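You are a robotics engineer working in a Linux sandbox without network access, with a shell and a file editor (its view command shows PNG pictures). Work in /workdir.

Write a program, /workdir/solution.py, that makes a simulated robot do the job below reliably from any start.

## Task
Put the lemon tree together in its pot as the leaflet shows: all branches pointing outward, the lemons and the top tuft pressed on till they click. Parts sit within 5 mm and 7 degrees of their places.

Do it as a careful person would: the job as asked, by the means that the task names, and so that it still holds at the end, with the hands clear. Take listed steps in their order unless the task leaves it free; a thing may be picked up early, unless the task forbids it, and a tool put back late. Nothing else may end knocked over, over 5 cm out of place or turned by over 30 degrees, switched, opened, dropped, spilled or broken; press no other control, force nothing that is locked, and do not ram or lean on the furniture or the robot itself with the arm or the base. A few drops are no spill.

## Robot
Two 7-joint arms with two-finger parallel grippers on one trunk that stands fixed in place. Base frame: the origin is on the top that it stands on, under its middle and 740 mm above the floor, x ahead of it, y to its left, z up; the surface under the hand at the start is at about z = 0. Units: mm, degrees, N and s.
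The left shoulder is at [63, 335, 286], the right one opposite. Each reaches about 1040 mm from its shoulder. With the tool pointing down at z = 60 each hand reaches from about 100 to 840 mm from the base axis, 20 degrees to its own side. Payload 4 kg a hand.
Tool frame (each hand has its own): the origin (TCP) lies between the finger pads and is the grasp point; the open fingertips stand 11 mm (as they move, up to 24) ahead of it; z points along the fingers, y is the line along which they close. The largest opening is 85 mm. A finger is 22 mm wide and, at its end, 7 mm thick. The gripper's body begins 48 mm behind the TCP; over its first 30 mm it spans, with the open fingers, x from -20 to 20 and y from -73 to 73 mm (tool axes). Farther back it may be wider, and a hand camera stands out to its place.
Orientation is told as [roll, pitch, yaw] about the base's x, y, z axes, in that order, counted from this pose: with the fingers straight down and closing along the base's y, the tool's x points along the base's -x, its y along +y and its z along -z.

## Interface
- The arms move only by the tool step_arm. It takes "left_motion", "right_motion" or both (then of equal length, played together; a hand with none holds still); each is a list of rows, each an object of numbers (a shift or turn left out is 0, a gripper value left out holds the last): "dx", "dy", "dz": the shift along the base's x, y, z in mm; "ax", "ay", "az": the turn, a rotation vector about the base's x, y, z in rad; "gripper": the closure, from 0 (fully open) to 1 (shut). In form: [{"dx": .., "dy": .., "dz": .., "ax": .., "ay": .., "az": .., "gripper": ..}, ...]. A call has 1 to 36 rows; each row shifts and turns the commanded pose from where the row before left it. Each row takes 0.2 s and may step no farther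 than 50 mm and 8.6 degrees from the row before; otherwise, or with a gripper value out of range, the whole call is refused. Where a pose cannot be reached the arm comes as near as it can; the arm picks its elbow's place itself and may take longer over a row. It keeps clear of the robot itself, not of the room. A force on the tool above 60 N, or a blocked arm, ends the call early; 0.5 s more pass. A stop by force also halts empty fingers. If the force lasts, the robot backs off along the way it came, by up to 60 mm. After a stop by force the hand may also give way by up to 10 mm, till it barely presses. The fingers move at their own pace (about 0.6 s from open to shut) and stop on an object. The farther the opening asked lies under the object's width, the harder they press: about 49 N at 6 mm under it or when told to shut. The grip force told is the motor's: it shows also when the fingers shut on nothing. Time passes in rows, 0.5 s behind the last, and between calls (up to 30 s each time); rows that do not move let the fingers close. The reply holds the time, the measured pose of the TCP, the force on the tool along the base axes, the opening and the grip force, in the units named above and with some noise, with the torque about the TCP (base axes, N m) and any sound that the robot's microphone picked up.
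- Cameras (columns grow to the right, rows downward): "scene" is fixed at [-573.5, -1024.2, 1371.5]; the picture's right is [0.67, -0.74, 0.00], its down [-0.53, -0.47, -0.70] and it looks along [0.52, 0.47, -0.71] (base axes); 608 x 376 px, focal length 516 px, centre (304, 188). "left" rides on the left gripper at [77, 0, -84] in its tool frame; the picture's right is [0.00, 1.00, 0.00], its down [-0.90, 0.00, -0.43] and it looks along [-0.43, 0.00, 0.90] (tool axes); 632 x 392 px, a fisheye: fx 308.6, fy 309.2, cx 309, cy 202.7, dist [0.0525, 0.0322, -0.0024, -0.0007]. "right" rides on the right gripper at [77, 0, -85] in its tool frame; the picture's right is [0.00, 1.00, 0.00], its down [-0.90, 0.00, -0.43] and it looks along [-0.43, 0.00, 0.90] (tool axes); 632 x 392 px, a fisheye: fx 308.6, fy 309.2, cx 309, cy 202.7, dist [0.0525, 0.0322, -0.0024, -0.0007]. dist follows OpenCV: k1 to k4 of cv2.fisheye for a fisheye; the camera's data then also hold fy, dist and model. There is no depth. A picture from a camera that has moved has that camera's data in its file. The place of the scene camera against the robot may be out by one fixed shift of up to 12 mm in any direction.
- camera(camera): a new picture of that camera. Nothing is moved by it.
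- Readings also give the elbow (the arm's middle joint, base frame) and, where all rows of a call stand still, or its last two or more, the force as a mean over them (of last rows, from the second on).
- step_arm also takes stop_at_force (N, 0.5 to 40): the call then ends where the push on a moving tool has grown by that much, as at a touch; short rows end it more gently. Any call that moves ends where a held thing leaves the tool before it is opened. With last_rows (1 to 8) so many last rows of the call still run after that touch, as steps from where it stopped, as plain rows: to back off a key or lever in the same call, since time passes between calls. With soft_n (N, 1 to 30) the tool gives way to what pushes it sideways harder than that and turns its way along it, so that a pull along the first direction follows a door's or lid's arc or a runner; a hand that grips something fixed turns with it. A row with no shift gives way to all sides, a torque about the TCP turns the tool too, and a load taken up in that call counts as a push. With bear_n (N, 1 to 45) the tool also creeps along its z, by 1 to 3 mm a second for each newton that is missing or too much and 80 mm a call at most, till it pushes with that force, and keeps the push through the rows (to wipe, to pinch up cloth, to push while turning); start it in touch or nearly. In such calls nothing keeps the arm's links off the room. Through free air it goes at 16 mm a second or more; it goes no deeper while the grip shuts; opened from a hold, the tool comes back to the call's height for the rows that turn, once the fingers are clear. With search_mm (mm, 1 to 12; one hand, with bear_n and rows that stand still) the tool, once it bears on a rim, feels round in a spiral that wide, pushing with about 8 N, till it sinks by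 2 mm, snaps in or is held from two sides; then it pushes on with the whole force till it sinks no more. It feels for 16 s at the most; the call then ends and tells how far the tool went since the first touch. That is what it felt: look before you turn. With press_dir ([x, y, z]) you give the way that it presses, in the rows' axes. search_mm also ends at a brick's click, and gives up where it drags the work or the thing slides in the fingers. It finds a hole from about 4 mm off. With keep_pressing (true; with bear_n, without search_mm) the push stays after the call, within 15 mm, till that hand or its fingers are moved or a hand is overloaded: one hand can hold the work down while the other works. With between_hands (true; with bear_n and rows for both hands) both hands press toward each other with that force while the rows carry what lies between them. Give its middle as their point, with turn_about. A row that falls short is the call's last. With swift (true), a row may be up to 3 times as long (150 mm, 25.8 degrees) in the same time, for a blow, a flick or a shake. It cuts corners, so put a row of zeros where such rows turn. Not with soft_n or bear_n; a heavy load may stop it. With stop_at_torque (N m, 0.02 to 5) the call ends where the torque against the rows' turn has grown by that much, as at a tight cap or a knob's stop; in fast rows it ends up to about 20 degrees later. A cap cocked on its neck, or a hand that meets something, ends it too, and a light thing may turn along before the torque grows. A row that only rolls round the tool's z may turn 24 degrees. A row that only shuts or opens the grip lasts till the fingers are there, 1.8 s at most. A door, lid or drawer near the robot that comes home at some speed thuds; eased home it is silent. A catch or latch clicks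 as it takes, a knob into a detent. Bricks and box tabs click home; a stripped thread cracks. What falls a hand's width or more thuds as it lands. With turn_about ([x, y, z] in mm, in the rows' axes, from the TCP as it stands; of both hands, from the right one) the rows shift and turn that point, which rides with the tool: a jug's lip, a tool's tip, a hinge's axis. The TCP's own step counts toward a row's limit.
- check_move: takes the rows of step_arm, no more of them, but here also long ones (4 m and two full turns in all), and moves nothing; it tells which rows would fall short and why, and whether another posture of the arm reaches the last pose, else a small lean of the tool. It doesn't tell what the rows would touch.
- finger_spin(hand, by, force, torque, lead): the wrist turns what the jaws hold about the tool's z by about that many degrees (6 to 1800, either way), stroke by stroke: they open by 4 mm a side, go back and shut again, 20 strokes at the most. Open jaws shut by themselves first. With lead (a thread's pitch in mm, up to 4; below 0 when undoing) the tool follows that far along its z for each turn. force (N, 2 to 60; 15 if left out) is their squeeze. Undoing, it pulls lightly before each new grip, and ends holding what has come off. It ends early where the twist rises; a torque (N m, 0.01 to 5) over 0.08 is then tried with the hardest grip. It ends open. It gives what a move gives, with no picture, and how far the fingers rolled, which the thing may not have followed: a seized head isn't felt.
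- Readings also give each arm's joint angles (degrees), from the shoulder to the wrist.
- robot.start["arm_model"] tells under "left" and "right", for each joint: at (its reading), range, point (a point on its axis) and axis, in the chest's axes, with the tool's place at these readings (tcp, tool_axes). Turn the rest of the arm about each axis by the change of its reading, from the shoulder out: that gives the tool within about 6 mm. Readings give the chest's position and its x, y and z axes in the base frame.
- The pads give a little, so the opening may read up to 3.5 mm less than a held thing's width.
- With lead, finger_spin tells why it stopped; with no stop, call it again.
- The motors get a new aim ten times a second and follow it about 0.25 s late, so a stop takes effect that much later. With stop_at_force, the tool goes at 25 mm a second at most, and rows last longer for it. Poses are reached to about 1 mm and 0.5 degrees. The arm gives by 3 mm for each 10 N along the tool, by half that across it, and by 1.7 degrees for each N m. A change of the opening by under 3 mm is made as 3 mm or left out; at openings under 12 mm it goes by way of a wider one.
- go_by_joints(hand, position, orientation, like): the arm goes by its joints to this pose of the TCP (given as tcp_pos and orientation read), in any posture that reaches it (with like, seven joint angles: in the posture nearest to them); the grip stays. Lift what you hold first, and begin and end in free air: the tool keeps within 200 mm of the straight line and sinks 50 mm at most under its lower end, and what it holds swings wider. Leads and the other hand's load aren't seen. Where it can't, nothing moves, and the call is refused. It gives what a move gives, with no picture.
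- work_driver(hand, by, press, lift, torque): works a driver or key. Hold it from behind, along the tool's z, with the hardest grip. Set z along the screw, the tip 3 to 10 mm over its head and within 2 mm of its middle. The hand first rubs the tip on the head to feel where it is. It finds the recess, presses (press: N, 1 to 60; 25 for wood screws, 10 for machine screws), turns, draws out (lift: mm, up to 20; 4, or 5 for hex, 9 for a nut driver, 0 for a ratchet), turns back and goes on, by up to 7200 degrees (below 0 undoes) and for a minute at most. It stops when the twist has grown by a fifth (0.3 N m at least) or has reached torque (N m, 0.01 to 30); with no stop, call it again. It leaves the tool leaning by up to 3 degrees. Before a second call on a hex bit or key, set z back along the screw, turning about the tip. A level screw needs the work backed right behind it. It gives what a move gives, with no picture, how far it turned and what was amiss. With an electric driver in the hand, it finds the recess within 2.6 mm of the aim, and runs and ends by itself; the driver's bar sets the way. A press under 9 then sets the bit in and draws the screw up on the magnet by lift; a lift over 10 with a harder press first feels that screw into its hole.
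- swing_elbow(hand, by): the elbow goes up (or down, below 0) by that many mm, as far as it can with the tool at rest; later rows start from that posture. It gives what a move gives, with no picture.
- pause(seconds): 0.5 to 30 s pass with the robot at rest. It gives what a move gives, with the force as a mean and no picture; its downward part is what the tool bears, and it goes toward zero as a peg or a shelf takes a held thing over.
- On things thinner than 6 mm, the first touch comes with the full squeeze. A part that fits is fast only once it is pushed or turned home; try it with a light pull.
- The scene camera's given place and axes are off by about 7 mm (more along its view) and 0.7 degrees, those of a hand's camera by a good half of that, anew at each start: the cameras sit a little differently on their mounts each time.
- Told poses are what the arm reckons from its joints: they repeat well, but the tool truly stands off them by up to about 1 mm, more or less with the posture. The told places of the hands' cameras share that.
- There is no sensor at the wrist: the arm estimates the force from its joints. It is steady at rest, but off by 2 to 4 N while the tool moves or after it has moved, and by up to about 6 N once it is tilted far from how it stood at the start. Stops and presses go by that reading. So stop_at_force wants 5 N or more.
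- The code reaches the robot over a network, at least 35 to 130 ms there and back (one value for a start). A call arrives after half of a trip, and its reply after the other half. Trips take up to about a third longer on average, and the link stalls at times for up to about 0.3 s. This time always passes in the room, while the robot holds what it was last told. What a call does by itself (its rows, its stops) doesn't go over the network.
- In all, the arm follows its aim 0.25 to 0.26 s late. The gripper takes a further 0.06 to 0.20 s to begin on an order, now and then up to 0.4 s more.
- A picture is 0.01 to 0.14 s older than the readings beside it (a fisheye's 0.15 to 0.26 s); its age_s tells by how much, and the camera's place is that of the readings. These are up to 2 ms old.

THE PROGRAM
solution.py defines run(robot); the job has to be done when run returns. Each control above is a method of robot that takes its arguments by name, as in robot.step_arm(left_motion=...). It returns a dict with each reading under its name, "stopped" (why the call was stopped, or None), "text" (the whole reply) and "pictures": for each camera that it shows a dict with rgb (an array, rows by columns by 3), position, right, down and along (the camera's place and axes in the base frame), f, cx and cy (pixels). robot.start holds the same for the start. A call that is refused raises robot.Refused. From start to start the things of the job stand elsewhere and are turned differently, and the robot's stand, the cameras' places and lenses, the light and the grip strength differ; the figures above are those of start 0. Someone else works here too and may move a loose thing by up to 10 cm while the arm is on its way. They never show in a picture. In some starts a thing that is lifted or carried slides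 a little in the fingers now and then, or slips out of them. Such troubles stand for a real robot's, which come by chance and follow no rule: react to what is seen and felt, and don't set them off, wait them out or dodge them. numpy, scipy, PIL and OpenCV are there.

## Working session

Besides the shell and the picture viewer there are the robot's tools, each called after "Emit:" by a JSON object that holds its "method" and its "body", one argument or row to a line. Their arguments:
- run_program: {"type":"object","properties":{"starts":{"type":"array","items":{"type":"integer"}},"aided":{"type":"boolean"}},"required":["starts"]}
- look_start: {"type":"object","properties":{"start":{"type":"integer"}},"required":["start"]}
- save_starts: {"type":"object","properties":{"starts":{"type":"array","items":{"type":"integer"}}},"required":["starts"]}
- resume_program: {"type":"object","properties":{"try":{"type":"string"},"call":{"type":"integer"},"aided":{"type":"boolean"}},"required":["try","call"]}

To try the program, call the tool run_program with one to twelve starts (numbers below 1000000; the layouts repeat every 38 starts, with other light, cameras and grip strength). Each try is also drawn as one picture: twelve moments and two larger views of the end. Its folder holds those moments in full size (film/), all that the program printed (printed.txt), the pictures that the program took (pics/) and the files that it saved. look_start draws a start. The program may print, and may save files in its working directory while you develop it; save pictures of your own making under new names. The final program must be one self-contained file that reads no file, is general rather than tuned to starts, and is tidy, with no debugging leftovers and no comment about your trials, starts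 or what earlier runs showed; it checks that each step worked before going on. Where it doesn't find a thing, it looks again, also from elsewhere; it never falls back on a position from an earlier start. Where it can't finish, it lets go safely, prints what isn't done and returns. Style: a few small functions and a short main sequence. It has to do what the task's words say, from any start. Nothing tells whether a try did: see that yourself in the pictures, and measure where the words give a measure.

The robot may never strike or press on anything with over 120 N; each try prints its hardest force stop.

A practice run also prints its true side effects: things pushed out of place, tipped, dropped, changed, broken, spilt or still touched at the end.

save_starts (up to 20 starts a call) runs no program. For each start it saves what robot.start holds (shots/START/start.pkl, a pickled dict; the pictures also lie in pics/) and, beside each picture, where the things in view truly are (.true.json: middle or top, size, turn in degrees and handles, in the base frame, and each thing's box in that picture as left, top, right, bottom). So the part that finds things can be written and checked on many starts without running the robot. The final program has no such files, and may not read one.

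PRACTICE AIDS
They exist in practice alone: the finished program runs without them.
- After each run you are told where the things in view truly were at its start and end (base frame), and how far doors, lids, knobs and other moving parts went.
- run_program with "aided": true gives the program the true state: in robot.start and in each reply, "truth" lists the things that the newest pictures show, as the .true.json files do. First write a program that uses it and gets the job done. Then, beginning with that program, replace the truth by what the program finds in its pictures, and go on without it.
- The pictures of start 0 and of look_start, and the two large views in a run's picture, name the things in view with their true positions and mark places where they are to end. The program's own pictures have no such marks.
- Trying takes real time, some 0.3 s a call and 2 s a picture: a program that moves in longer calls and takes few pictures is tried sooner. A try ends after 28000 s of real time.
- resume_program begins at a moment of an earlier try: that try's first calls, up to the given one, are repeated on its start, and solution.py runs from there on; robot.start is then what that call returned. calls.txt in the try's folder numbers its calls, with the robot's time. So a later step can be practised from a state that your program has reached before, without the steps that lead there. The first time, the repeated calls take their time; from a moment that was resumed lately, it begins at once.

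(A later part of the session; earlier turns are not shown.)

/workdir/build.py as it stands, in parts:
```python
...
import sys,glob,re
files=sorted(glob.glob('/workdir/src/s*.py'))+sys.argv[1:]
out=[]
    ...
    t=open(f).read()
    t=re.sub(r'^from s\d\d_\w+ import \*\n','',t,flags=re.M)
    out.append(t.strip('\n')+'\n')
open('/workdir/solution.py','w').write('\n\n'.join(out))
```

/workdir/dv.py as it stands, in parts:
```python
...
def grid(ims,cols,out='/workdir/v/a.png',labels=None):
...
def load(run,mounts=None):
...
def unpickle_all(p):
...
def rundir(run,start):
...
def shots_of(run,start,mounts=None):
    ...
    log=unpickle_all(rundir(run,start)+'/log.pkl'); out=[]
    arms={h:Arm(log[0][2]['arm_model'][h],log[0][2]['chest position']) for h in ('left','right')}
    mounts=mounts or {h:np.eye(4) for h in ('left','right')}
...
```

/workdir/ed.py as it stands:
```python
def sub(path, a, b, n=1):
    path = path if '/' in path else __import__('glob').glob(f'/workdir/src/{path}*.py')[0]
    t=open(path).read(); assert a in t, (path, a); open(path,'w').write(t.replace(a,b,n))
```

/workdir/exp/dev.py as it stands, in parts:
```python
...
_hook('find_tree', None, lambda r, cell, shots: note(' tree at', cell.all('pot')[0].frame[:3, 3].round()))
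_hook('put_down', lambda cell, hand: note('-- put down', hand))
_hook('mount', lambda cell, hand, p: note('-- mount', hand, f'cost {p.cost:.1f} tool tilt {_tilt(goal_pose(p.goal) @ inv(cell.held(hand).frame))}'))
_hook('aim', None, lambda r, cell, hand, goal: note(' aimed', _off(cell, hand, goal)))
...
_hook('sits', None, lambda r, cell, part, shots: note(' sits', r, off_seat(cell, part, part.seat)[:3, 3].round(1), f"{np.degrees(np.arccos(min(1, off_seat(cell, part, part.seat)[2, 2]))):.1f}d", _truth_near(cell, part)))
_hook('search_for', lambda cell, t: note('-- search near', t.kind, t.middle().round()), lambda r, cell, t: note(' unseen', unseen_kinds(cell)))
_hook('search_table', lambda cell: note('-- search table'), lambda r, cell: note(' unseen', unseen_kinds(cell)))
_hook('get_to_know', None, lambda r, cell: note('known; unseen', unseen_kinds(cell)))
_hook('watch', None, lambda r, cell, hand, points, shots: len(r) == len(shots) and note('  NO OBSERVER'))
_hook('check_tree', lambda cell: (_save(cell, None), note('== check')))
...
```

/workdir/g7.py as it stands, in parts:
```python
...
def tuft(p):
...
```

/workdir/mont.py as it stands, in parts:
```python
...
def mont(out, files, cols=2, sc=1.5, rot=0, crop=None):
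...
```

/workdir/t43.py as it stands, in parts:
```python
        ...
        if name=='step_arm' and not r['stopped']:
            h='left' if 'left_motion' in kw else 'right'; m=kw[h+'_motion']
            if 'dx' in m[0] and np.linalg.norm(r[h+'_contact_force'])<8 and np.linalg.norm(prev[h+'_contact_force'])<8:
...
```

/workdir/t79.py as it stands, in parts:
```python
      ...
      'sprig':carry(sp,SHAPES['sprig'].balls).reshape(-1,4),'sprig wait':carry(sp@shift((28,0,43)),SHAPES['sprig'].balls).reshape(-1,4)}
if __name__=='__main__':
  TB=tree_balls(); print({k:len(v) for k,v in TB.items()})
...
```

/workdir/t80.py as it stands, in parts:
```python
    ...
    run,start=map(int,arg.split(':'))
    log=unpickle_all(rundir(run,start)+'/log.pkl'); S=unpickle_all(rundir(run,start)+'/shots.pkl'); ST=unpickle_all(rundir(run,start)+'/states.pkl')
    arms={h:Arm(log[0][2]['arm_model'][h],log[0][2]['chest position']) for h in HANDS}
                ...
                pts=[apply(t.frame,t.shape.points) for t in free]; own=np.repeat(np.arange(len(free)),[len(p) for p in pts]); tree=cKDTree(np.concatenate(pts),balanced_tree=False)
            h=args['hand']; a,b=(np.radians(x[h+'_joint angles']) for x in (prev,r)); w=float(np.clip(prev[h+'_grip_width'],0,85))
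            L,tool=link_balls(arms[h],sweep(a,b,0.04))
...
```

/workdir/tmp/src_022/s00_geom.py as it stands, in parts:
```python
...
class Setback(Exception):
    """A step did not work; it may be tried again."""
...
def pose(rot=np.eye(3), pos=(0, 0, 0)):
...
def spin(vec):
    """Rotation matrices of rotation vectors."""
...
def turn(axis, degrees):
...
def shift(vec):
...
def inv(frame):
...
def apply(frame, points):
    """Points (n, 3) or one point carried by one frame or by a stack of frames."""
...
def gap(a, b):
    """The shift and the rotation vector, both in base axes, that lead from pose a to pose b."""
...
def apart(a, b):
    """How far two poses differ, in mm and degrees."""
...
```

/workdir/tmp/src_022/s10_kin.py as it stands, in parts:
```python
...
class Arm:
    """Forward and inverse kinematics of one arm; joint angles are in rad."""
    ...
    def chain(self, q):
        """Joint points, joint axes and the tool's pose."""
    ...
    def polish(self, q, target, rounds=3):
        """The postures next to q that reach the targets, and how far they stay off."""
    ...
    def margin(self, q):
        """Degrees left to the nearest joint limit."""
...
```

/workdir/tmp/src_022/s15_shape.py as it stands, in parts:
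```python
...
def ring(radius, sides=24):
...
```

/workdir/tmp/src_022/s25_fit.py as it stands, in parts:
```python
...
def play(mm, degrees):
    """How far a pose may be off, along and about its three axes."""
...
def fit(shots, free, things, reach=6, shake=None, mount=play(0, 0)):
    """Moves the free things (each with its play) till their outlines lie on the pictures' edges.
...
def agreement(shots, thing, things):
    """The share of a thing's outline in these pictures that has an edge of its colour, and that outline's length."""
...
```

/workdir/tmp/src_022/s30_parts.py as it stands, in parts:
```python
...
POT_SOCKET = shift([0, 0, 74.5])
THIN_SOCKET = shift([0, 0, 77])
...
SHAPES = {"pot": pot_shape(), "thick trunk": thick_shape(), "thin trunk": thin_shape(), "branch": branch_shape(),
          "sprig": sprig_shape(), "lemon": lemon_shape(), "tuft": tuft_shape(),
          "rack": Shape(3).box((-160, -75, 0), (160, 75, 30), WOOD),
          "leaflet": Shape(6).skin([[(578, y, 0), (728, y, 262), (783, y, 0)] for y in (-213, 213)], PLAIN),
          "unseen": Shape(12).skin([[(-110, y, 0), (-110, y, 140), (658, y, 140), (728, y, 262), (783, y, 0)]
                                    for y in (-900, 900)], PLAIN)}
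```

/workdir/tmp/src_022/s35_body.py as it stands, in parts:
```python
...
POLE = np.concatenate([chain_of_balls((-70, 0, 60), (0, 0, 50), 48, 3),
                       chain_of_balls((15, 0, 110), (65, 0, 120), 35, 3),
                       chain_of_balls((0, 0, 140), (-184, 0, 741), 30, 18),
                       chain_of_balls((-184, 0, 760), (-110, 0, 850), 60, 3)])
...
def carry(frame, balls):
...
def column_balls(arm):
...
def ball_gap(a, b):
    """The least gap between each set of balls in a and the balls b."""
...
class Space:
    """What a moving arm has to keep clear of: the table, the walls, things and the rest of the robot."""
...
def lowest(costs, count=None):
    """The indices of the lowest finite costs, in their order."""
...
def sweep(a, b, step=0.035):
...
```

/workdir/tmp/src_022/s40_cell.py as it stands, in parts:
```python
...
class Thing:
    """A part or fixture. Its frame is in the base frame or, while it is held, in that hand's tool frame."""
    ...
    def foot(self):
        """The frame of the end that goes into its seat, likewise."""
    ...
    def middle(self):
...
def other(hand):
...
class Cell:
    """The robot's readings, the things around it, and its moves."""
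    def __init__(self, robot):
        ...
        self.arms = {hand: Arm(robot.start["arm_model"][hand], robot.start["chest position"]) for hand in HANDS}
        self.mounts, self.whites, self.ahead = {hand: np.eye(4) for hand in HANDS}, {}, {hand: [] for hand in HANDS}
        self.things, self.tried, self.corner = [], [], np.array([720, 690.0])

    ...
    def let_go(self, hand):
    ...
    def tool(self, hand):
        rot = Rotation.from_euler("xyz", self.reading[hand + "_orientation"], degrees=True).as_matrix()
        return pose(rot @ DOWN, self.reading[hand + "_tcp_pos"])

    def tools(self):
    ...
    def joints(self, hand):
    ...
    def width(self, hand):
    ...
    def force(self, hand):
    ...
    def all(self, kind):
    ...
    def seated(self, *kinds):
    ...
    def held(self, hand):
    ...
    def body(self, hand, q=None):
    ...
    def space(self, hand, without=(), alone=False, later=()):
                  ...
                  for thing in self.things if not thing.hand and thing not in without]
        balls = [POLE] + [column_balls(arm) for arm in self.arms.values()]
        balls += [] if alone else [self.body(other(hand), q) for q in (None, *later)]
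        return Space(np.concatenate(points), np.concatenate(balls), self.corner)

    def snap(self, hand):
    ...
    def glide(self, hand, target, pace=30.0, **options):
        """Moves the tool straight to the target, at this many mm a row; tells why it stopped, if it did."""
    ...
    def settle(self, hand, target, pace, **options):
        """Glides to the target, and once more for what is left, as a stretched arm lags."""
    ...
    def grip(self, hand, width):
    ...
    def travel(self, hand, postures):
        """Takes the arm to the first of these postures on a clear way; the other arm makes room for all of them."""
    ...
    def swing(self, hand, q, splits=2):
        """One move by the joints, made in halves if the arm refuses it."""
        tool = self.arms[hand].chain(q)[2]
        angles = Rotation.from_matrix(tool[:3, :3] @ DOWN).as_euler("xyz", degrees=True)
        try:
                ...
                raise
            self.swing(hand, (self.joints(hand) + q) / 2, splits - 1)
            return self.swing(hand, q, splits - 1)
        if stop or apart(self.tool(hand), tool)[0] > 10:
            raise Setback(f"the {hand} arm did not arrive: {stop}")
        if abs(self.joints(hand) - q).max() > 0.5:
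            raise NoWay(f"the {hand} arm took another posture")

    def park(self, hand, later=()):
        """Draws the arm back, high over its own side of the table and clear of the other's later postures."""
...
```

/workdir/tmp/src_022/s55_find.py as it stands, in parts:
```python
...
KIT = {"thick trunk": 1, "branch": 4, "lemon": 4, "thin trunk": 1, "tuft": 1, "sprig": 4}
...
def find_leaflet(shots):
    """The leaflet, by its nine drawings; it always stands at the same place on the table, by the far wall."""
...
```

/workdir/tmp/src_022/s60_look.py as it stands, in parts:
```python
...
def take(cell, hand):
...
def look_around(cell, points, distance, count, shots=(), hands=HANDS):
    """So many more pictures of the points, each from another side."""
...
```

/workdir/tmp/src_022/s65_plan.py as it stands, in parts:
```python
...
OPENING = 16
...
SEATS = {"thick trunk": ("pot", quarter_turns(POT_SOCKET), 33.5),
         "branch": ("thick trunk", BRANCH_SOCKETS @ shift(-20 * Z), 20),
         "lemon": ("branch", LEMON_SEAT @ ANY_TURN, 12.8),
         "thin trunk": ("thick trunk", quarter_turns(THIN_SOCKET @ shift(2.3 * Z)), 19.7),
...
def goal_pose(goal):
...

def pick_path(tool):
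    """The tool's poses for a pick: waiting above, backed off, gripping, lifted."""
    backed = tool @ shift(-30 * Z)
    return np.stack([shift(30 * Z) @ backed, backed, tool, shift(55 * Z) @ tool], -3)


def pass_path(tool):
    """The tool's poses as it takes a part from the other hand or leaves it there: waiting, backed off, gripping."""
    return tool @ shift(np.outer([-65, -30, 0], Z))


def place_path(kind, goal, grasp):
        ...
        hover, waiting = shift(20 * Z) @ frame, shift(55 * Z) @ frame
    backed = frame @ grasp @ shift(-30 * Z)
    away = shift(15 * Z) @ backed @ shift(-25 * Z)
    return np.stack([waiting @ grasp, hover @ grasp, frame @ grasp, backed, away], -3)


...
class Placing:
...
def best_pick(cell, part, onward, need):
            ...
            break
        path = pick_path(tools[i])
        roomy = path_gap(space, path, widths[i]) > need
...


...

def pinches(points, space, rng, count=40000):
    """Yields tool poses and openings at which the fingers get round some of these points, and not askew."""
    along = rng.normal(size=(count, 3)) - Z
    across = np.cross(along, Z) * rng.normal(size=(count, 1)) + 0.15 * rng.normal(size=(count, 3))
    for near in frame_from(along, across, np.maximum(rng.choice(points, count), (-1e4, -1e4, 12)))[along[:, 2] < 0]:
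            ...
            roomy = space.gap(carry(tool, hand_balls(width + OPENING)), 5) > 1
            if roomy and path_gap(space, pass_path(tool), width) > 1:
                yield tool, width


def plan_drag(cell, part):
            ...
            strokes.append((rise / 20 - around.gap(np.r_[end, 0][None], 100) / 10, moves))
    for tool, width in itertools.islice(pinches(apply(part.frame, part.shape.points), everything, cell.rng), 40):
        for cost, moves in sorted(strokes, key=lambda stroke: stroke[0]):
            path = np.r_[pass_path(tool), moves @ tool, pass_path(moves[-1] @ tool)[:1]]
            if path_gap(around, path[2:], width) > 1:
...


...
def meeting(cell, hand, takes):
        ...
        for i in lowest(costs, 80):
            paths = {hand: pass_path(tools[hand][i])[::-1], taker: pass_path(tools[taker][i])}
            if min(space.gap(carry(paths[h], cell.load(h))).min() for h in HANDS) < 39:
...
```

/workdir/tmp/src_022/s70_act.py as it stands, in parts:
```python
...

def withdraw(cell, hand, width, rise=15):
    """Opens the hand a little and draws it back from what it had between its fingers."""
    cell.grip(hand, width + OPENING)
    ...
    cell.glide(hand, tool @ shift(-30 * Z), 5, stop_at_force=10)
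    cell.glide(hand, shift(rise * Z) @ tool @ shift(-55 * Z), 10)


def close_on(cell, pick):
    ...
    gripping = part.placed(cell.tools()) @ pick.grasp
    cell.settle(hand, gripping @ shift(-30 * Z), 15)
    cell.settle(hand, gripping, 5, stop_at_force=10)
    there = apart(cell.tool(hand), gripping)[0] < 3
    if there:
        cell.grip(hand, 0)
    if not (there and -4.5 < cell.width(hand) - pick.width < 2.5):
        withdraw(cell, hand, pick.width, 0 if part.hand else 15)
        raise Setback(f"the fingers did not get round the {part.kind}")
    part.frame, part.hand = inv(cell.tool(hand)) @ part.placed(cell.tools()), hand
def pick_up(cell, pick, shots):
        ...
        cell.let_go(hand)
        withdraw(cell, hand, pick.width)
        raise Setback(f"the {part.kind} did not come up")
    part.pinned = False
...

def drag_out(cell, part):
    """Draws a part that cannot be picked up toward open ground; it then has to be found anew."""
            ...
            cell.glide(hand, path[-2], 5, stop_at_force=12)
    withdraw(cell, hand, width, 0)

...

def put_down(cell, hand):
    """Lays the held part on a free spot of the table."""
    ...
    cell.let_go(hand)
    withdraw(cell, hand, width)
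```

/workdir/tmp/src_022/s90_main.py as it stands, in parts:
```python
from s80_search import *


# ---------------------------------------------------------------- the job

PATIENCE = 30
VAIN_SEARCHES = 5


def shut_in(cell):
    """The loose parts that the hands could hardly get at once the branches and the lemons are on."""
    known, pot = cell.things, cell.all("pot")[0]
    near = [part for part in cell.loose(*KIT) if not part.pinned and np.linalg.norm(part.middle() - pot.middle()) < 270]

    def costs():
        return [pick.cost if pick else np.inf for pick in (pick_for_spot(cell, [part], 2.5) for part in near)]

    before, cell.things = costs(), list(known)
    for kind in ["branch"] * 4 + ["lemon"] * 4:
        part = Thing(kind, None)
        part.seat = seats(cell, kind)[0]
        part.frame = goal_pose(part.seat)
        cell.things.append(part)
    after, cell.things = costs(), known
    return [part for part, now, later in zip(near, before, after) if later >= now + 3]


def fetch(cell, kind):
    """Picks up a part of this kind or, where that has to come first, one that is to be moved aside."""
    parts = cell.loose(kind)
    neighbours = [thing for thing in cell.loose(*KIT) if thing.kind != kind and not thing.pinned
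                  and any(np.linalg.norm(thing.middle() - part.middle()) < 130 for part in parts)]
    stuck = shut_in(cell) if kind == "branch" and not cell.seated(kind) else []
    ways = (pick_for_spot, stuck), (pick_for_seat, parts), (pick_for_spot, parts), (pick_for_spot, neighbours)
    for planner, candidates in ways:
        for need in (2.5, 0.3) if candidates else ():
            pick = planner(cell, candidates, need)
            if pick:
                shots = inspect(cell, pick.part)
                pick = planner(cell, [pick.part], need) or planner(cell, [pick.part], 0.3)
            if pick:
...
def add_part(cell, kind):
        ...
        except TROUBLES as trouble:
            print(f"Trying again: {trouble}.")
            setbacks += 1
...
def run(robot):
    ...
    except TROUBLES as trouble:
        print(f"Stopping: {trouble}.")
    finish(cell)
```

```bash
cd /workdir && export OMP_NUM_THREADS=1 OPENBLAS_NUM_THREADS=1; sed -n 28,94p src/s00_geom.py; cat > t82.py <<'EOF'
"""force after go_by_joints, and any 'leant' remarks"""
from rs import *
import sys
np.set_printoptions(precision=1,suppress=True,linewidth=170)
A=[]
for arg in sys.argv[1:]:
    run,start=map(int,arg.split(':'))
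    log=unpickle_all(rundir(run,start)+'/log.pkl')
    for n,(name,args,r) in enumerate(l[:3] for l in log):
        if not(isinstance(r,dict) and 'left_tcp_pos' in r): continue
        if 'leant' in r['text'] and start!=37: print(arg,n,name,[l for l in r['text'].split('\n') if 'leant' in l])
        if name=='go_by_joints':
            h=args['hand']; A.append((np.linalg.norm(r[h+'_contact_force']),np.linalg.norm(np.array(r[h+'_tcp_pos'])-args['position']),run,start,n))
A=np.array(A); print(len(A),'F pct',np.percentile(A[:,0],[50,90,99,99.9]),'miss pct',np.percentile(A[:,1],[50,90,99,99.9]))
print(A[np.argsort(-A[:,0])[:8]]); print(A[np.argsort(-A[:,1])[:8]])
EOF
python3 t82.py 13:6 13:47 13:48 13:12 13:52 13:15 13:92 13:17 13:56 13:19 24:31 24:33 16:38 16:40 16:45 16:54 16:77 16:79 16:81 16:90 16:94
```

```text
# ---------------------------------------------------------------- poses (4 x 4, mm)

def unit(v):
    v = np.asarray(v, float)
    return v / np.maximum(np.linalg.norm(v, axis=-1, keepdims=True), 1e-9)


def pose(rot=np.eye(3), pos=(0, 0, 0)):
    rot, pos = np.asarray(rot, float), np.asarray(pos, float)
    out = np.zeros(np.broadcast_shapes(rot.shape[:-2], pos.shape[:-1]) + (4, 4))
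    out[..., :3, :3], out[..., :3, 3], out[..., 3, 3] = rot, pos, 1
    return out


def spin(vec):
    """Rotation matrices of rotation vectors."""
    vec = np.asarray(vec, float)
    return Rotation.from_rotvec(vec.reshape(-1, 3)).as_matrix().reshape(vec.shape[:-1] + (3, 3))


def turn(axis, degrees):
    return pose(spin(np.radians(degrees)[..., None] * unit(axis)))


def shift(vec):
    return pose(pos=vec)


def inv(frame):
    back = np.swapaxes(frame[..., :3, :3], -1, -2)
    return pose(back, -(back @ frame[..., :3, 3:])[..., 0])


def apply(frame, points):
    """Points (n, 3) or one point carried by one frame or by a stack of frames."""
    points = np.asarray(points, float)
    if points.ndim == 1:
        return frame[..., :3, :3] @ points + frame[..., :3, 3]
    return points @ np.swapaxes(frame[..., :3, :3], -1, -2) + frame[..., None, :3, 3]


def rotvec(rot):
    return Rotation.from_matrix(rot.reshape(-1, 3, 3)).as_rotvec().reshape(rot.shape[:-2] + (3,))


def gap(a, b):
    """The shift and the rotation vector, both in base axes, that lead from pose a to pose b."""
    return b[..., :3, 3] - a[..., :3, 3], rotvec(b[..., :3, :3] @ np.swapaxes(a[..., :3, :3], -1, -2))


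def apart(a, b):
    """How far two poses differ, in mm and degrees."""
    step, twist = gap(a, b)
    return np.linalg.norm(step, axis=-1), np.degrees(np.linalg.norm(twist, axis=-1))


def frame_from(z, y, pos=(0, 0, 0)):
    """The frame with this z axis and a y axis as near to y as may be."""
    z = unit(z)
    x = unit(np.cross(y, z))
    return pose(np.stack(np.broadcast_arrays(x, np.cross(z, x), z), -1), pos)


def wrap(angle, period=2 * np.pi):
    return (angle + period / 2) % period - period / 2
7072 F pct [2.  3.6 5.7 6.8] miss pct [0.6 0.9 1.4 2.2]
[[   7.6    0.7   16.    79.  1353. ]
 [   7.2    0.6   13.    47.   609. ]
 [   7.2    0.5   16.    38.  1416. ]
 [   7.     0.6   16.    79.   385. ]
 [   6.9  265.6   13.    56.   774. ]
 [   6.9    0.3   16.    38.   187. ]
 [   6.9    0.2   16.    38.   760. ]
 [   6.8    0.4   16.    54.   222. ]]
[[   6.9  265.6   13.    56.   774. ]
 [   1.9  116.3   16.    94.  1068. ]
 [   1.3  115.9   16.    38.  1540. ]
 [   3.4   26.2   16.    45.   689. ]
 [   1.8    2.6   16.    90.   925. ]
 [   2.2    2.5   16.    38.   543. ]
 [   4.     2.4   13.    47.   240. ]
 [   2.6    2.2   16.    77.   882. ]]
```

```bash
cd /workdir && export OMP_NUM_THREADS=1 OPENBLAS_NUM_THREADS=1; cat > tmp/p_fix2.py <<'EOF'
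from ed import sub
# --- backing off
sub('s40', '''        """One move by the joints, made in halves if the arm refuses it."""
        tool = self.arms[hand].chain(q)[2]
''', '''        """One move by the joints, made in halves if the arm refuses it."""
        start, tool = self.joints(hand), self.arms[hand].chain(q)[2]
''')
sub('s40', "self.swing(hand, (self.joints(hand) + q) / 2, splits - 1)", "self.swing(hand, (start + q) / 2, splits - 1)")
sub('s40', '''        if stop or apart(self.tool(hand), tool)[0] > 10:
            raise Setback(f"the {hand} arm did not arrive: {stop}")
''', '''        if stop or apart(self.tool(hand), tool)[0] > 6 or np.linalg.norm(self.force(hand)) > 11:
            self.back_off(hand, start)
            raise Setback(f"the {hand} arm was held up: {stop or 'it met something'}")
''')
sub('s40', '''    def park(self, hand, later=()):''', '''    def back_off(self, hand, start):
        """Takes the tool a little way back toward the posture that it came from, so that it drags nothing along."""
        way = self.arms[hand].chain(sweep(self.joints(hand), start, 0.01))[2]
        self.glide(hand, way[sum(apart(way[0], way)) < 70][-1], 8)

    def park(self, hand, later=()):''')
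# --- the tuft is approached and left straight
sub('s65', '''def pick_path(tool):
    """The tool's poses for a pick: waiting above, backed off, gripping, lifted."""
    backed = tool @ shift(-30 * Z)
    return np.stack([shift(30 * Z) @ backed, backed, tool, shift(55 * Z) @ tool], -3)
''', '''def stand_off(kind, tool, back, rise):
    """A tool pose behind and above a grasp; only a long, straight way leads past the leaves of the tuft."""
    return tool @ shift(-90 * Z) if kind == "tuft" else shift(rise * Z) @ tool @ shift(-back * Z)


def pick_path(kind, tool):
    """The tool's poses for a pick: waiting, backed off, gripping, lifted."""
    return np.stack([stand_off(kind, tool, 30, 30), tool @ shift(-30 * Z), tool, shift(55 * Z) @ tool], -3)
''')
sub('s65', '''def pass_path(tool):
    """The tool's poses as it takes a part from the other hand or leaves it there: waiting, backed off, gripping."""
    return tool @ shift(np.outer([-65, -30, 0], Z))
''', '''def pass_path(kind, tool):
    """The tool's poses as it takes a part from the other hand or leaves it there: waiting, backed off, gripping."""
    return np.stack([stand_off(kind, tool, 65, 0), tool @ shift(-30 * Z), tool], -3)
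''')
sub('s65', '''    backed = frame @ grasp @ shift(-30 * Z)
    away = shift(15 * Z) @ backed @ shift(-25 * Z)
    return np.stack([waiting @ grasp, hover @ grasp, frame @ grasp, backed, away], -3)
''', '''    tool = frame @ grasp
    return np.stack([waiting @ grasp, hover @ grasp, tool, tool @ shift(-30 * Z), stand_off(kind, tool, 55, 15)], -3)
''')
sub('s65', "path = pick_path(tools[i])", "path = pick_path(part.kind, tools[i])")
sub('s65', "def pinches(points, space, rng, count=40000):\n    \"\"\"Yields tool poses and openings at which the fingers get round some of these points, and not askew.\"\"\"\n    along = rng.normal(size=(count, 3)) - Z\n",
    "def pinches(part, space, rng, count=40000):\n    \"\"\"Yields tool poses and openings at which the fingers get round some bit of a part, and not askew.\"\"\"\n    points, along = apply(part.frame, part.shape.points), rng.normal(size=(count, 3)) - Z\n")
sub('s65', "path_gap(space, pass_path(tool), width) > 1", "path_gap(space, pass_path(part.kind, tool), width) > 1")
sub('s65', "pinches(apply(part.frame, part.shape.points), everything, cell.rng), 40)", "pinches(part, everything, cell.rng), 40)")
sub('s65', "np.r_[pass_path(tool), moves @ tool, pass_path(moves[-1] @ tool)[:1]]", "np.r_[pass_path(part.kind, tool), moves @ tool, pass_path(part.kind, moves[-1] @ tool)[:1]]")
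sub('s65', "{hand: pass_path(tools[hand][i])[::-1], taker: pass_path(tools[taker][i])}", "{hand: pass_path(part.kind, tools[hand][i])[::-1], taker: pass_path(part.kind, tools[taker][i])}")
sub('s70', '''def withdraw(cell, hand, width, rise=15):
    """Opens the hand a little and draws it back from what it had between its fingers."""''', '''def withdraw(cell, hand, part, width, rise=15):
    """Opens the hand a little and draws it back from the part that it had between its fingers."""''')
sub('s70', "cell.glide(hand, shift(rise * Z) @ tool @ shift(-55 * Z), 10)", "cell.glide(hand, stand_off(part.kind, tool, 55, rise), 10)")
sub('s70', '''    cell.settle(hand, gripping @ shift(-30 * Z), 15)
    cell.settle(hand, gripping, 5, stop_at_force=10)
    there = apart(cell.tool(hand), gripping)[0] < 3
    if there:
        cell.grip(hand, 0)
    if not (there and -4.5 < cell.width(hand) - pick.width < 2.5):
        withdraw(cell, hand, pick.width, 0 if part.hand else 15)
''', '''    if not cell.settle(hand, gripping @ shift(-30 * Z), 5, stop_at_force=10):
        cell.settle(hand, gripping, 5, stop_at_force=10)
    there = apart(cell.tool(hand), gripping)[0] < 3
    if there:
        cell.grip(hand, 0)
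    if not (there and -4.5 < cell.width(hand) - pick.width < 2.5):
        withdraw(cell, hand, part, pick.width, 0 if part.hand else 15)
''')
sub('s70', "        withdraw(cell, hand, pick.width)\n", "        withdraw(cell, hand, part, pick.width)\n")
sub('s70', "withdraw(cell, hand, width, 0)", "withdraw(cell, hand, part, width, 0)", 2)
sub('s70', "    withdraw(cell, hand, width)\n", "    withdraw(cell, hand, part, width)\n")
sub('s75', "    withdraw(cell, hand, width)\n", "    withdraw(cell, hand, part, width)\n")
# --- sliding the pot
sub('s40', '''        balls = [POLE] + [column_balls(arm) for arm in self.arms.values()]
        balls += [] if alone else [self.body(other(hand), q) for q in (None, *later)]
        return Space(np.concatenate(points), np.concatenate(balls), self.corner)
''', '''        balls = [self.posts] + ([] if alone else [self.body(other(hand), q) for q in (None, *later)])
        return Space(np.concatenate(points), np.concatenate(balls), self.corner)
''')
sub('s40', '''        self.mounts, self.whites, self.ahead =''', '''        self.posts = np.concatenate([POLE] + [column_balls(arm) for arm in self.arms.values()])
        self.mounts, self.whites, self.ahead =''')
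open('src/s85_room.py','w').write('''from s80_search import *


# ---------------------------------------------------------------- room for the tree

CROWN_ROOM = 5


@functools.cache
def crown():
    """Balls around the branches and the sprigs, in their seats and on their way there; in the pot's frame."""
    balls = np.concatenate([
        carry(place_path(kind, Goal(Thing(SEATS[kind][0], host), seat, 0), np.eye(4))[:3], SHAPES[kind].balls)
        for kind, host in (("branch", POT_SOCKET), ("sprig", POT_SOCKET @ THIN_SOCKET)) for seat in SEATS[kind][1]], 1)
    return balls[np.hypot(balls[..., 0], balls[..., 1]) > 85]


def crown_room(cell, frame):
    """The gap between the robot's posts and a tree that grows from a pot at this pose."""
    return ball_gap(carry(frame, crown()), cell.posts)


def pot_moves(cell, tree):
    """Yields poses to which the pot can slide so that the tree has room; those near where it stood come first."""
    pot, space = tree[0], cell.space("left", tree, alone=True)
    steps = np.concatenate([ring(radius, 16) for radius in (25, 43, 70, 100)])
    frames = (shift(steps)[:, None] @ pot.frame @ turn(Z, np.arange(-24, 25, 8))).reshape(-1, 4, 4)
    room, far = np.array([crown_room(cell, frame) for frame in frames]), apart(pot.lay, frames)[0]
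    costs = (far + apart(pot.frame, frames)[1]) / 10 + 50 * (far > 46) - np.minimum(room, 50)
    balls = np.concatenate([carry(inv(pot.frame) @ thing.frame, thing.shape.balls) for thing in tree])
    for frame in frames[lowest(np.where(room > CROWN_ROOM + 5, costs, np.inf))]:
        if space.gap(carry(frame, balls[balls[:, 2] > 10])) > 5:
            yield frame


def slide_pot(cell):
    """Takes hold of the trunk and slides the pot by it, away from the robot."""
    tree, trunk = tuple(tree_at(cell, cell.all("pot")[0].frame)), cell.seated("thick trunk")[0]
    for frame in itertools.islice(pot_moves(cell, tree), 8):
        move = frame @ inv(tree[0].frame)
        pick = best_pick(cell, trunk, Placing(cell, trunk, [Goal(None, move @ trunk.frame, 0)], 2.5), 2.5)
        if pick:
            break
    else:
        raise Setback("the tree has no room beside the robot")
    cell.tried.append((pick.hand, trunk.frame @ pick.grasp))
    cell.grip(pick.hand, pick.width + OPENING)
    cell.travel(pick.hand, pick.postures)
    follow_tree(cell, [take(cell, pick.hand)])
    close_on(cell, pick)
    tree[0].lost = True
    stop = cell.glide(pick.hand, shift(1.5 * Z) @ move @ cell.tool(pick.hand), 3, stop_at_force=20)
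    cell.let_go(pick.hand)
    move_tree(cell, frame)
    withdraw(cell, pick.hand, trunk, pick.width)
    shots = look_around(cell, marks(cell, trunk), 175, 2)
    fit(shots, {tree: play((3, 3, 0), (0, 0, 2))}, cell.things, 8)
    tree[0].lost = bool(stop) or agreement(shots, trunk, cell.things)[0] < 0.5
''')
sub('s90', "from s80_search import *", "from s85_room import *")
sub('s90', '''            else:
                fetch(cell, kind)
''', '''            elif cell.seated("thick trunk") and crown_room(cell, cell.all("pot")[0].frame) < CROWN_ROOM:
                slide_pot(cell)
            else:
                fetch(cell, kind)
''')
EOF
PYTHONPATH=. python3 tmp/p_fix2.py && grep -n "withdraw(\|pass_path(\|pick_path(" src/*.py | cut -c1-150; awk 'length>120 {print FILENAME": "FNR}' src/*.py; grep -n "def ring" -A4 src/s15_shape.py; grep -n "def find_pot" -A22 src/s55_find.py
```

```text
src/s65_plan.py:102:def pick_path(kind, tool):
src/s65_plan.py:107:def pass_path(kind, tool):
src/s65_plan.py:252:        path = pick_path(part.kind, tools[i])
src/s65_plan.py:287:            if roomy and path_gap(space, pass_path(part.kind, tool), width) > 1:
src/s65_plan.py:303:            path = np.r_[pass_path(part.kind, tool), moves @ tool, pass_path(part.kind, moves[-1] @ tool)[:1]]
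src/s65_plan.py:328:            paths = {hand: pass_path(part.kind, tools[hand][i])[::-1], taker: pass_path(part.kind, tools[taker][i])}
src/s70_act.py:97:def withdraw(cell, hand, part, width, rise=15):
src/s70_act.py:115:        withdraw(cell, hand, part, pick.width, 0 if part.hand else 15)
src/s70_act.py:135:        withdraw(cell, hand, part, pick.width)
src/s70_act.py:154:    withdraw(cell, hand, part, width, 0)
src/s70_act.py:170:    withdraw(cell, hand, part, width, 0)
src/s70_act.py:192:    withdraw(cell, hand, part, width)
src/s75_mount.py:144:    withdraw(cell, hand, part, width)
src/s85_room.py:55:    withdraw(cell, pick.hand, trunk, pick.width)
9:def ring(radius, sides=24):
10-    angle = np.arange(sides) * 2 * np.pi / sides
11-    return radius * np.c_[np.cos(angle), np.sin(angle), np.zeros(sides)]
12-
13-
101:def find_pot(shots, things):
102-    """The empty pot; its turn is that of the square socket."""
103-    turns = shift(find_moss(shots, things)) @ turn(Z, np.arange(0, 90, 18))
104-    return best_fit(shots, Thing("pot", turns[0]), things, turns, play((8, 8, 0), (0, 0, 15)), 12)
105-
106-
107-def best_fit(shots, thing, things, frames, slack, reach, loyalty=0.0):
108-    """Fits a thing from each of these poses and leaves it at the best, with a loyalty to the first one's turn."""
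109-    tried = []
110-    for thing.frame in frames:
111-        head_start = loyalty * (apart(thing.frame, frames[0])[1] < 1)
112-        fit(shots, {thing: slack}, things, reach)
113-        tried.append((agreement(shots, thing, things)[0] + head_start, thing.frame))
114-    thing.frame = max(tried, key=lambda entry: entry[0])[1]
115-    return thing
116-
117-
118-def climb(evidence, shape, frames, pivot, scale, rng):
119-    """Shakes these poses, ever more gently, into better agreement with the evidence."""
120-    for size in 0.8 ** np.arange(9):
121-        changes = rng.normal(size=(len(frames), 24, 6)) * scale * size
122-        changes[:, 0] = 0
123-        middles = apply(frames, pivot)[:, None]
```

```bash
cd /workdir && export OMP_NUM_THREADS=1 OPENBLAS_NUM_THREADS=1; cat > tmp/p3.py <<'EOF'
from ed import sub
sub('s60', "    leaflet.frame = find_leaflet(shots[:8]).frame\n", "    pot.lay, leaflet.frame = pot.frame, find_leaflet(shots[:8]).frame\n")
EOF
PYTHONPATH=. python3 tmp/p3.py
cat > ks.py <<'EOF'
"""ks.py RUN START [X Y YAW] [seed=N]: planning-only run (perfect sight, no physics) from a logged first state"""
import sys, re, glob, types, time, pickle, numpy as np
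from dv import unpickle_all, rundir, unpack
np.set_printoptions(precision=0, suppress=True, linewidth=170)
def build():
    src = '\n\n'.join(re.sub(r'^from s\d\d_\w+ import \*\n', '', open(f).read(), flags=re.M) for f in sorted(glob.glob('/workdir/src/s*.py')))
    m = types.ModuleType('sol'); exec(compile(src, 'sol', 'exec'), m.__dict__); return m
M = build(); G = M.__dict__
class Refused(Exception): pass
class Fake:
    Refused = Refused
    def __init__(s, first, now):
        s.start, s.r, s.width, s.n = first, dict(now, stopped=None, heard=None), {}, 0
        s.arms = {h: M.Arm(first['arm_model'][h], first['chest position']) for h in M.HANDS}
    def set(s, h, q):
        T = s.arms[h].chain(q)[2]; s.r = dict(s.r); s.n += 1
        s.r[h + '_joint angles'] = np.degrees(q).tolist(); s.r[h + '_tcp_pos'] = T[:3, 3].tolist()
        s.r[h + '_orientation'] = M.Rotation.from_matrix(T[:3, :3] @ M.DOWN).as_euler('xyz', degrees=True).tolist()
    def go_by_joints(s, hand, position, orientation, like):
        dq = np.abs(np.array(like) - s.r[hand + '_joint angles']).max()
        s.set(hand, np.radians(like)); s.r['t'] += .6 + dq / 18.5; return s.r
    def pause(s, seconds): s.r = dict(s.r); s.r['t'] += seconds + .5; return s.r
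    def step_arm(s, **k):
        h = 'left' if 'left_motion' in k else 'right'; q = np.radians(s.r[h + '_joint angles']); T = s.arms[h].chain(q)[2]
        for row in k[h + '_motion']:
            v = np.array([row.get(x, 0) for x in ('dx', 'dy', 'dz', 'ax', 'ay', 'az')])
            T = M.pose(M.spin(v[3:]) @ T[:3, :3], T[:3, 3] + v[:3]); q, miss = s.arms[h].polish(q, T, 4)
            if miss > 1 or s.arms[h].margin(q) < 0: say('  UNREACHED', h, round(float(miss), 1), round(float(s.arms[h].margin(q))))
            if 'gripper' in row: s.r = dict(s.r, **{h + '_grip_width': 85 * (1 - row['gripper']) or s.width[h]})
        s.set(h, q); s.r['t'] += .5 + .2 * len(k[h + '_motion']); return s.r
LOG = []
def say(*a):
    LOG.append(' '.join(map(str, a)))
    if VERBOSE: print(f"[t={R.r['t']:.0f} c={time.process_time():.0f}]", *a, flush=True)
def hook(name, before=None, after=None):
    f = G[name]
    def g(*a, **k):
        if before: before(*a, **k)
        r = f(*a, **k)
        if after: after(r, *a, **k)
        return r
    G[name] = g
def lower(cell, hand, goal): cell.glide(hand, M.goal_pose(goal) @ M.inv(cell.held(hand).foot()), 5)
G.update(print=say, take=lambda cell, hand: types.SimpleNamespace(hand=hand, camera=cell.tool(hand) @ M.CAMERA), fit=lambda *a, **k: None, best_fit=lambda *a, **k: None,
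         agreement=lambda *a: (1, 1000), find_in_hand=lambda *a, **k: 1, lower=lower, press_home=lambda cell, hand, *a: setattr(cell.held(hand), 'clicked', True),
         search_table=lambda cell: say('-- search table'), search_for=lambda cell, t: (say('-- search', t.kind), setattr(t, 'lost', False)))
tilt = lambda T: round(np.degrees(np.arccos(np.clip(-T[2, 2], -1, 1))))
def bearing(cell, goal): T = M.goal_pose(goal); d = (T @ M.shift((50, 0, 0)) if goal.owner.kind != 'branch' else T)[:2, 3] - cell.all('pot')[0].frame[:2, 3]; return round(np.degrees(np.arctan2(d[1], d[0])))
hook('close_on', lambda cell, p: R.width.update({p.hand: p.width}))
hook('pass_on', lambda cell, hand, takes: VERBOSE > 1 and say('-- pass', hand))
hook('put_down', lambda cell, hand: say('-- put down', cell.held(hand).kind))
hook('drag_out', lambda cell, part: say('-- drag', part.kind))
hook('mount', lambda cell, hand, p: VERBOSE > 1 and say('-- mount', cell.held(hand).kind, hand, f'cost {p.cost:.1f} tilt {tilt(M.goal_pose(p.goal) @ M.inv(cell.held(hand).frame))} at {bearing(cell, p.goal)}'))
hook('watch', None, lambda r, cell, hand, points, shots: len(r) == len(shots) and say('NO OBSERVER', cell.held(hand).kind))
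hook('slide_pot', None, lambda r, cell: say('slid', *np.round(M.apart(cell.all('pot')[0].lay, cell.all('pot')[0].frame)), 'to', cell.all('pot')[0].frame[:2, 3], 'room', M.crown_room(cell, cell.all('pot')[0].frame).round()))
def setup(run, start, at=None, seed=1):
    global R
    with open(rundir(run, start) + '/log.pkl', 'rb') as f: first = pickle.load(f)[2]
    S = unpickle_all(rundir(run, start) + '/states.pkl')[0]
    R = Fake(first, first); cell = M.Cell(R); cell.rng = np.random.default_rng(seed)
    cell.things = [M.Thing(r['kind'], r['frame'], r['pinned']) for r in S['rows']]; cell.corner = S['corner']
    pot = cell.all('pot')[0]
    if at is not None:
        old, pot.frame = pot.frame, M.shift((*at[:2], 0)) @ M.turn(M.Z, at[2]); pot.lay = pot.frame
        for t in cell.things:
            near = np.linalg.norm(M.apply(t.frame, t.shape.points)[:, :2] - at[:2], axis=1).min() < 78
            if near and t is not pot:
                assert t.kind in M.KIT and not t.pinned, 'overlap with ' + t.kind
                t.frame = M.shift((old[:3, 3] - t.middle()) * (1, 1, 0)) @ t.frame; t.lay = t.frame; old = M.shift((0, -120, 0)) @ old
    return cell
def job(cell):
    try:
        for kind, count in M.KIT.items():
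            for _ in range(count - len(cell.seated(kind))): M.add_part(cell, kind)
    except M.TROUBLES as e: say('Stopping', repr(e))
    M.finish(cell)
VERBOSE = 2
if __name__ == '__main__':
    nums = [int(a) for a in sys.argv[1:] if '=' not in a]; opt = dict(a.split('=') for a in sys.argv[1:] if '=' in a)
    VERBOSE = int(opt.get('v', 2))
    job(setup(nums[0], nums[1], np.array(nums[2:]) if nums[2:] else None, int(opt.get('seed', 1))))
    if not VERBOSE:
        import itertools
        print(sys.argv[1:], f"t={R.r['t']:.0f} c={time.process_time():.0f}", ' | '.join(k.replace('Trying again: ', '') + (f' x{n}' if n > 1 else '') for k, n in ((k, len(list(g))) for k, g in itertools.groupby(LOG))))
EOF
timeout 550 python3 ks.py 24 37 2>&1 | cut -c1-140
```

```text
[t=23 c=5] -- mount thick trunk right cost 2.2 tilt 75 at 173
[t=94 c=15] slid 43.0 16.0 to [252. 273.] room 25.0
[t=124 c=32] -- mount branch right cost 0.2 tilt 15 at -171
[t=167 c=83] -- mount branch left cost 0.3 tilt 15 at 9
[t=210 c=87] -- mount branch left cost 0.2 tilt 30 at -81
[t=277 c=101] -- mount branch left cost 0.5 tilt 33 at 99
[t=334 c=113] -- mount lemon left cost 0.0 tilt 15 at 9
[t=386 c=121] -- mount lemon left cost 0.0 tilt 15 at -81
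[t=449 c=132] -- mount lemon left cost 0.1 tilt 30 at 99
[t=492 c=141] -- mount lemon left cost 0.4 tilt 45 at -171
[t=561 c=155] -- mount thin trunk right cost 0.1 tilt 30 at 99
[t=612 c=161] -- mount tuft right cost 0.1 tilt 30 at -21
[t=669 c=198] -- mount sprig left cost 0.0 tilt 16 at 54
[t=736 c=217] -- mount sprig right cost 0.4 tilt 4 at -36
[t=814 c=251] -- mount sprig left cost 2.8 tilt 15 at 144
[t=890 c=292] -- pass right
[t=911 c=295] -- pass left
[t=926 c=296] -- mount sprig right cost 0.0 tilt 16 at -126
[t=999 c=309] The tree is put together.
```

```bash
cd /workdir && export OMP_NUM_THREADS=1 OPENBLAS_NUM_THREADS=1; cat > tmp/jobs1.txt <<'EOF'
24 37 seed=2
24 31 seed=1
24 31 seed=2
24 37 205 310 35
24 37 200 260 60
24 37 200 200 0
24 31 200 240 10
24 31 200 0 0
24 31 200 100 30
13 12 seed=1
13 12 205 -250 15
13 12 200 -200 45
EOF
cat tmp/jobs1.txt | xargs -P 2 -L 1 sh -c 'python3 ks.py "$@" v=0 2>&1 | tail -1 | cut -c1-700' _ > tmp/out1.txt; cat tmp/out1.txt
```

```text
Still running in the background as job /tmp/bash_jobs.1000/88d65737e010 (pid 13074).
```

```bash
cd /workdir && cat > t83.py <<'EOF'
"""wood seen in the early film frames (red) and in the late ones (cyan); white = both"""
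import sys,glob,cv2,numpy as np
from dv import grid
def wood(f):
    h=cv2.cvtColor(cv2.GaussianBlur(cv2.imread(f),(0,0),1),cv2.COLOR_BGR2HSV)
    return (h[...,0]>12)&(h[...,0]<22)&(h[...,1]>95)&(h[...,1]<185)&(h[...,2]>70)
ims,labs=[],[]
for d in [d for r in sys.argv[1:] for d in sorted(glob.glob(f'runs/{r}_start*'))]:
    F=sorted(glob.glob(d+'/film/*.png')); a=np.any([wood(f) for f in F[:4]],0); b=np.any([wood(f) for f in F[-3:]],0)
    im=(np.dstack([a,b,b])*255).astype(np.uint8); ims.append(cv2.resize(im,(280,173),interpolation=cv2.INTER_AREA)); labs.append(d[5:])
grid(ims,5,labels=labs)
EOF
python3 t83.py 017 018 022
```

```text
(no output)
```

View /workdir/v/a.png

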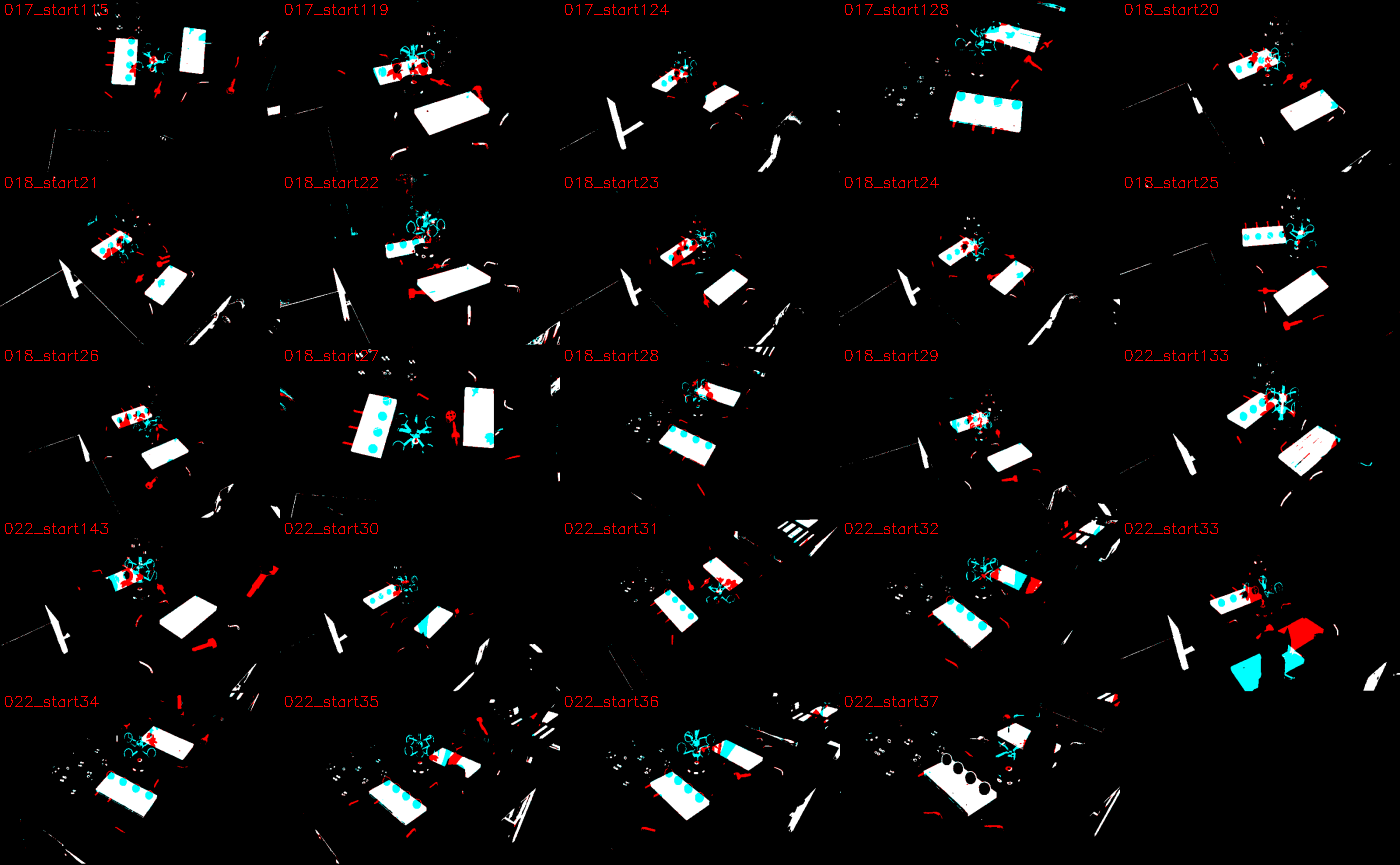

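```bash
cd /workdir && python3 - <<'EOF'
import json,glob,re,numpy as np
from mont import mont
fs=sorted(glob.glob('/workdir/runs/022_start143/pics/*.json'),key=lambda f:int(re.findall(r'/(\d+)_',f)[-1]))
p=np.array([583,-450,60]); sel=[]
for f in fs:
    j=json.load(open(f)); d=p-j['position']; n=int(re.findall(r'/(\d+)_',f)[-1])
    if n>300 and np.linalg.norm(d)<330 and d@j['along']/np.linalg.norm(d)>0.8: sel.append(f[:-5]+'.png')
print([s.split('/')[-1] for s in sel]); mont('v/a.png',sel[:9],3,0.72)
EOF
```

```text
['735_right.png', '739_right.png', '745_right.png', '751_right.png', '757_right.png', '760_right.png', '763_right.png', '766_right.png', '770_right.png', '776_right.png', '782_right.png']
```

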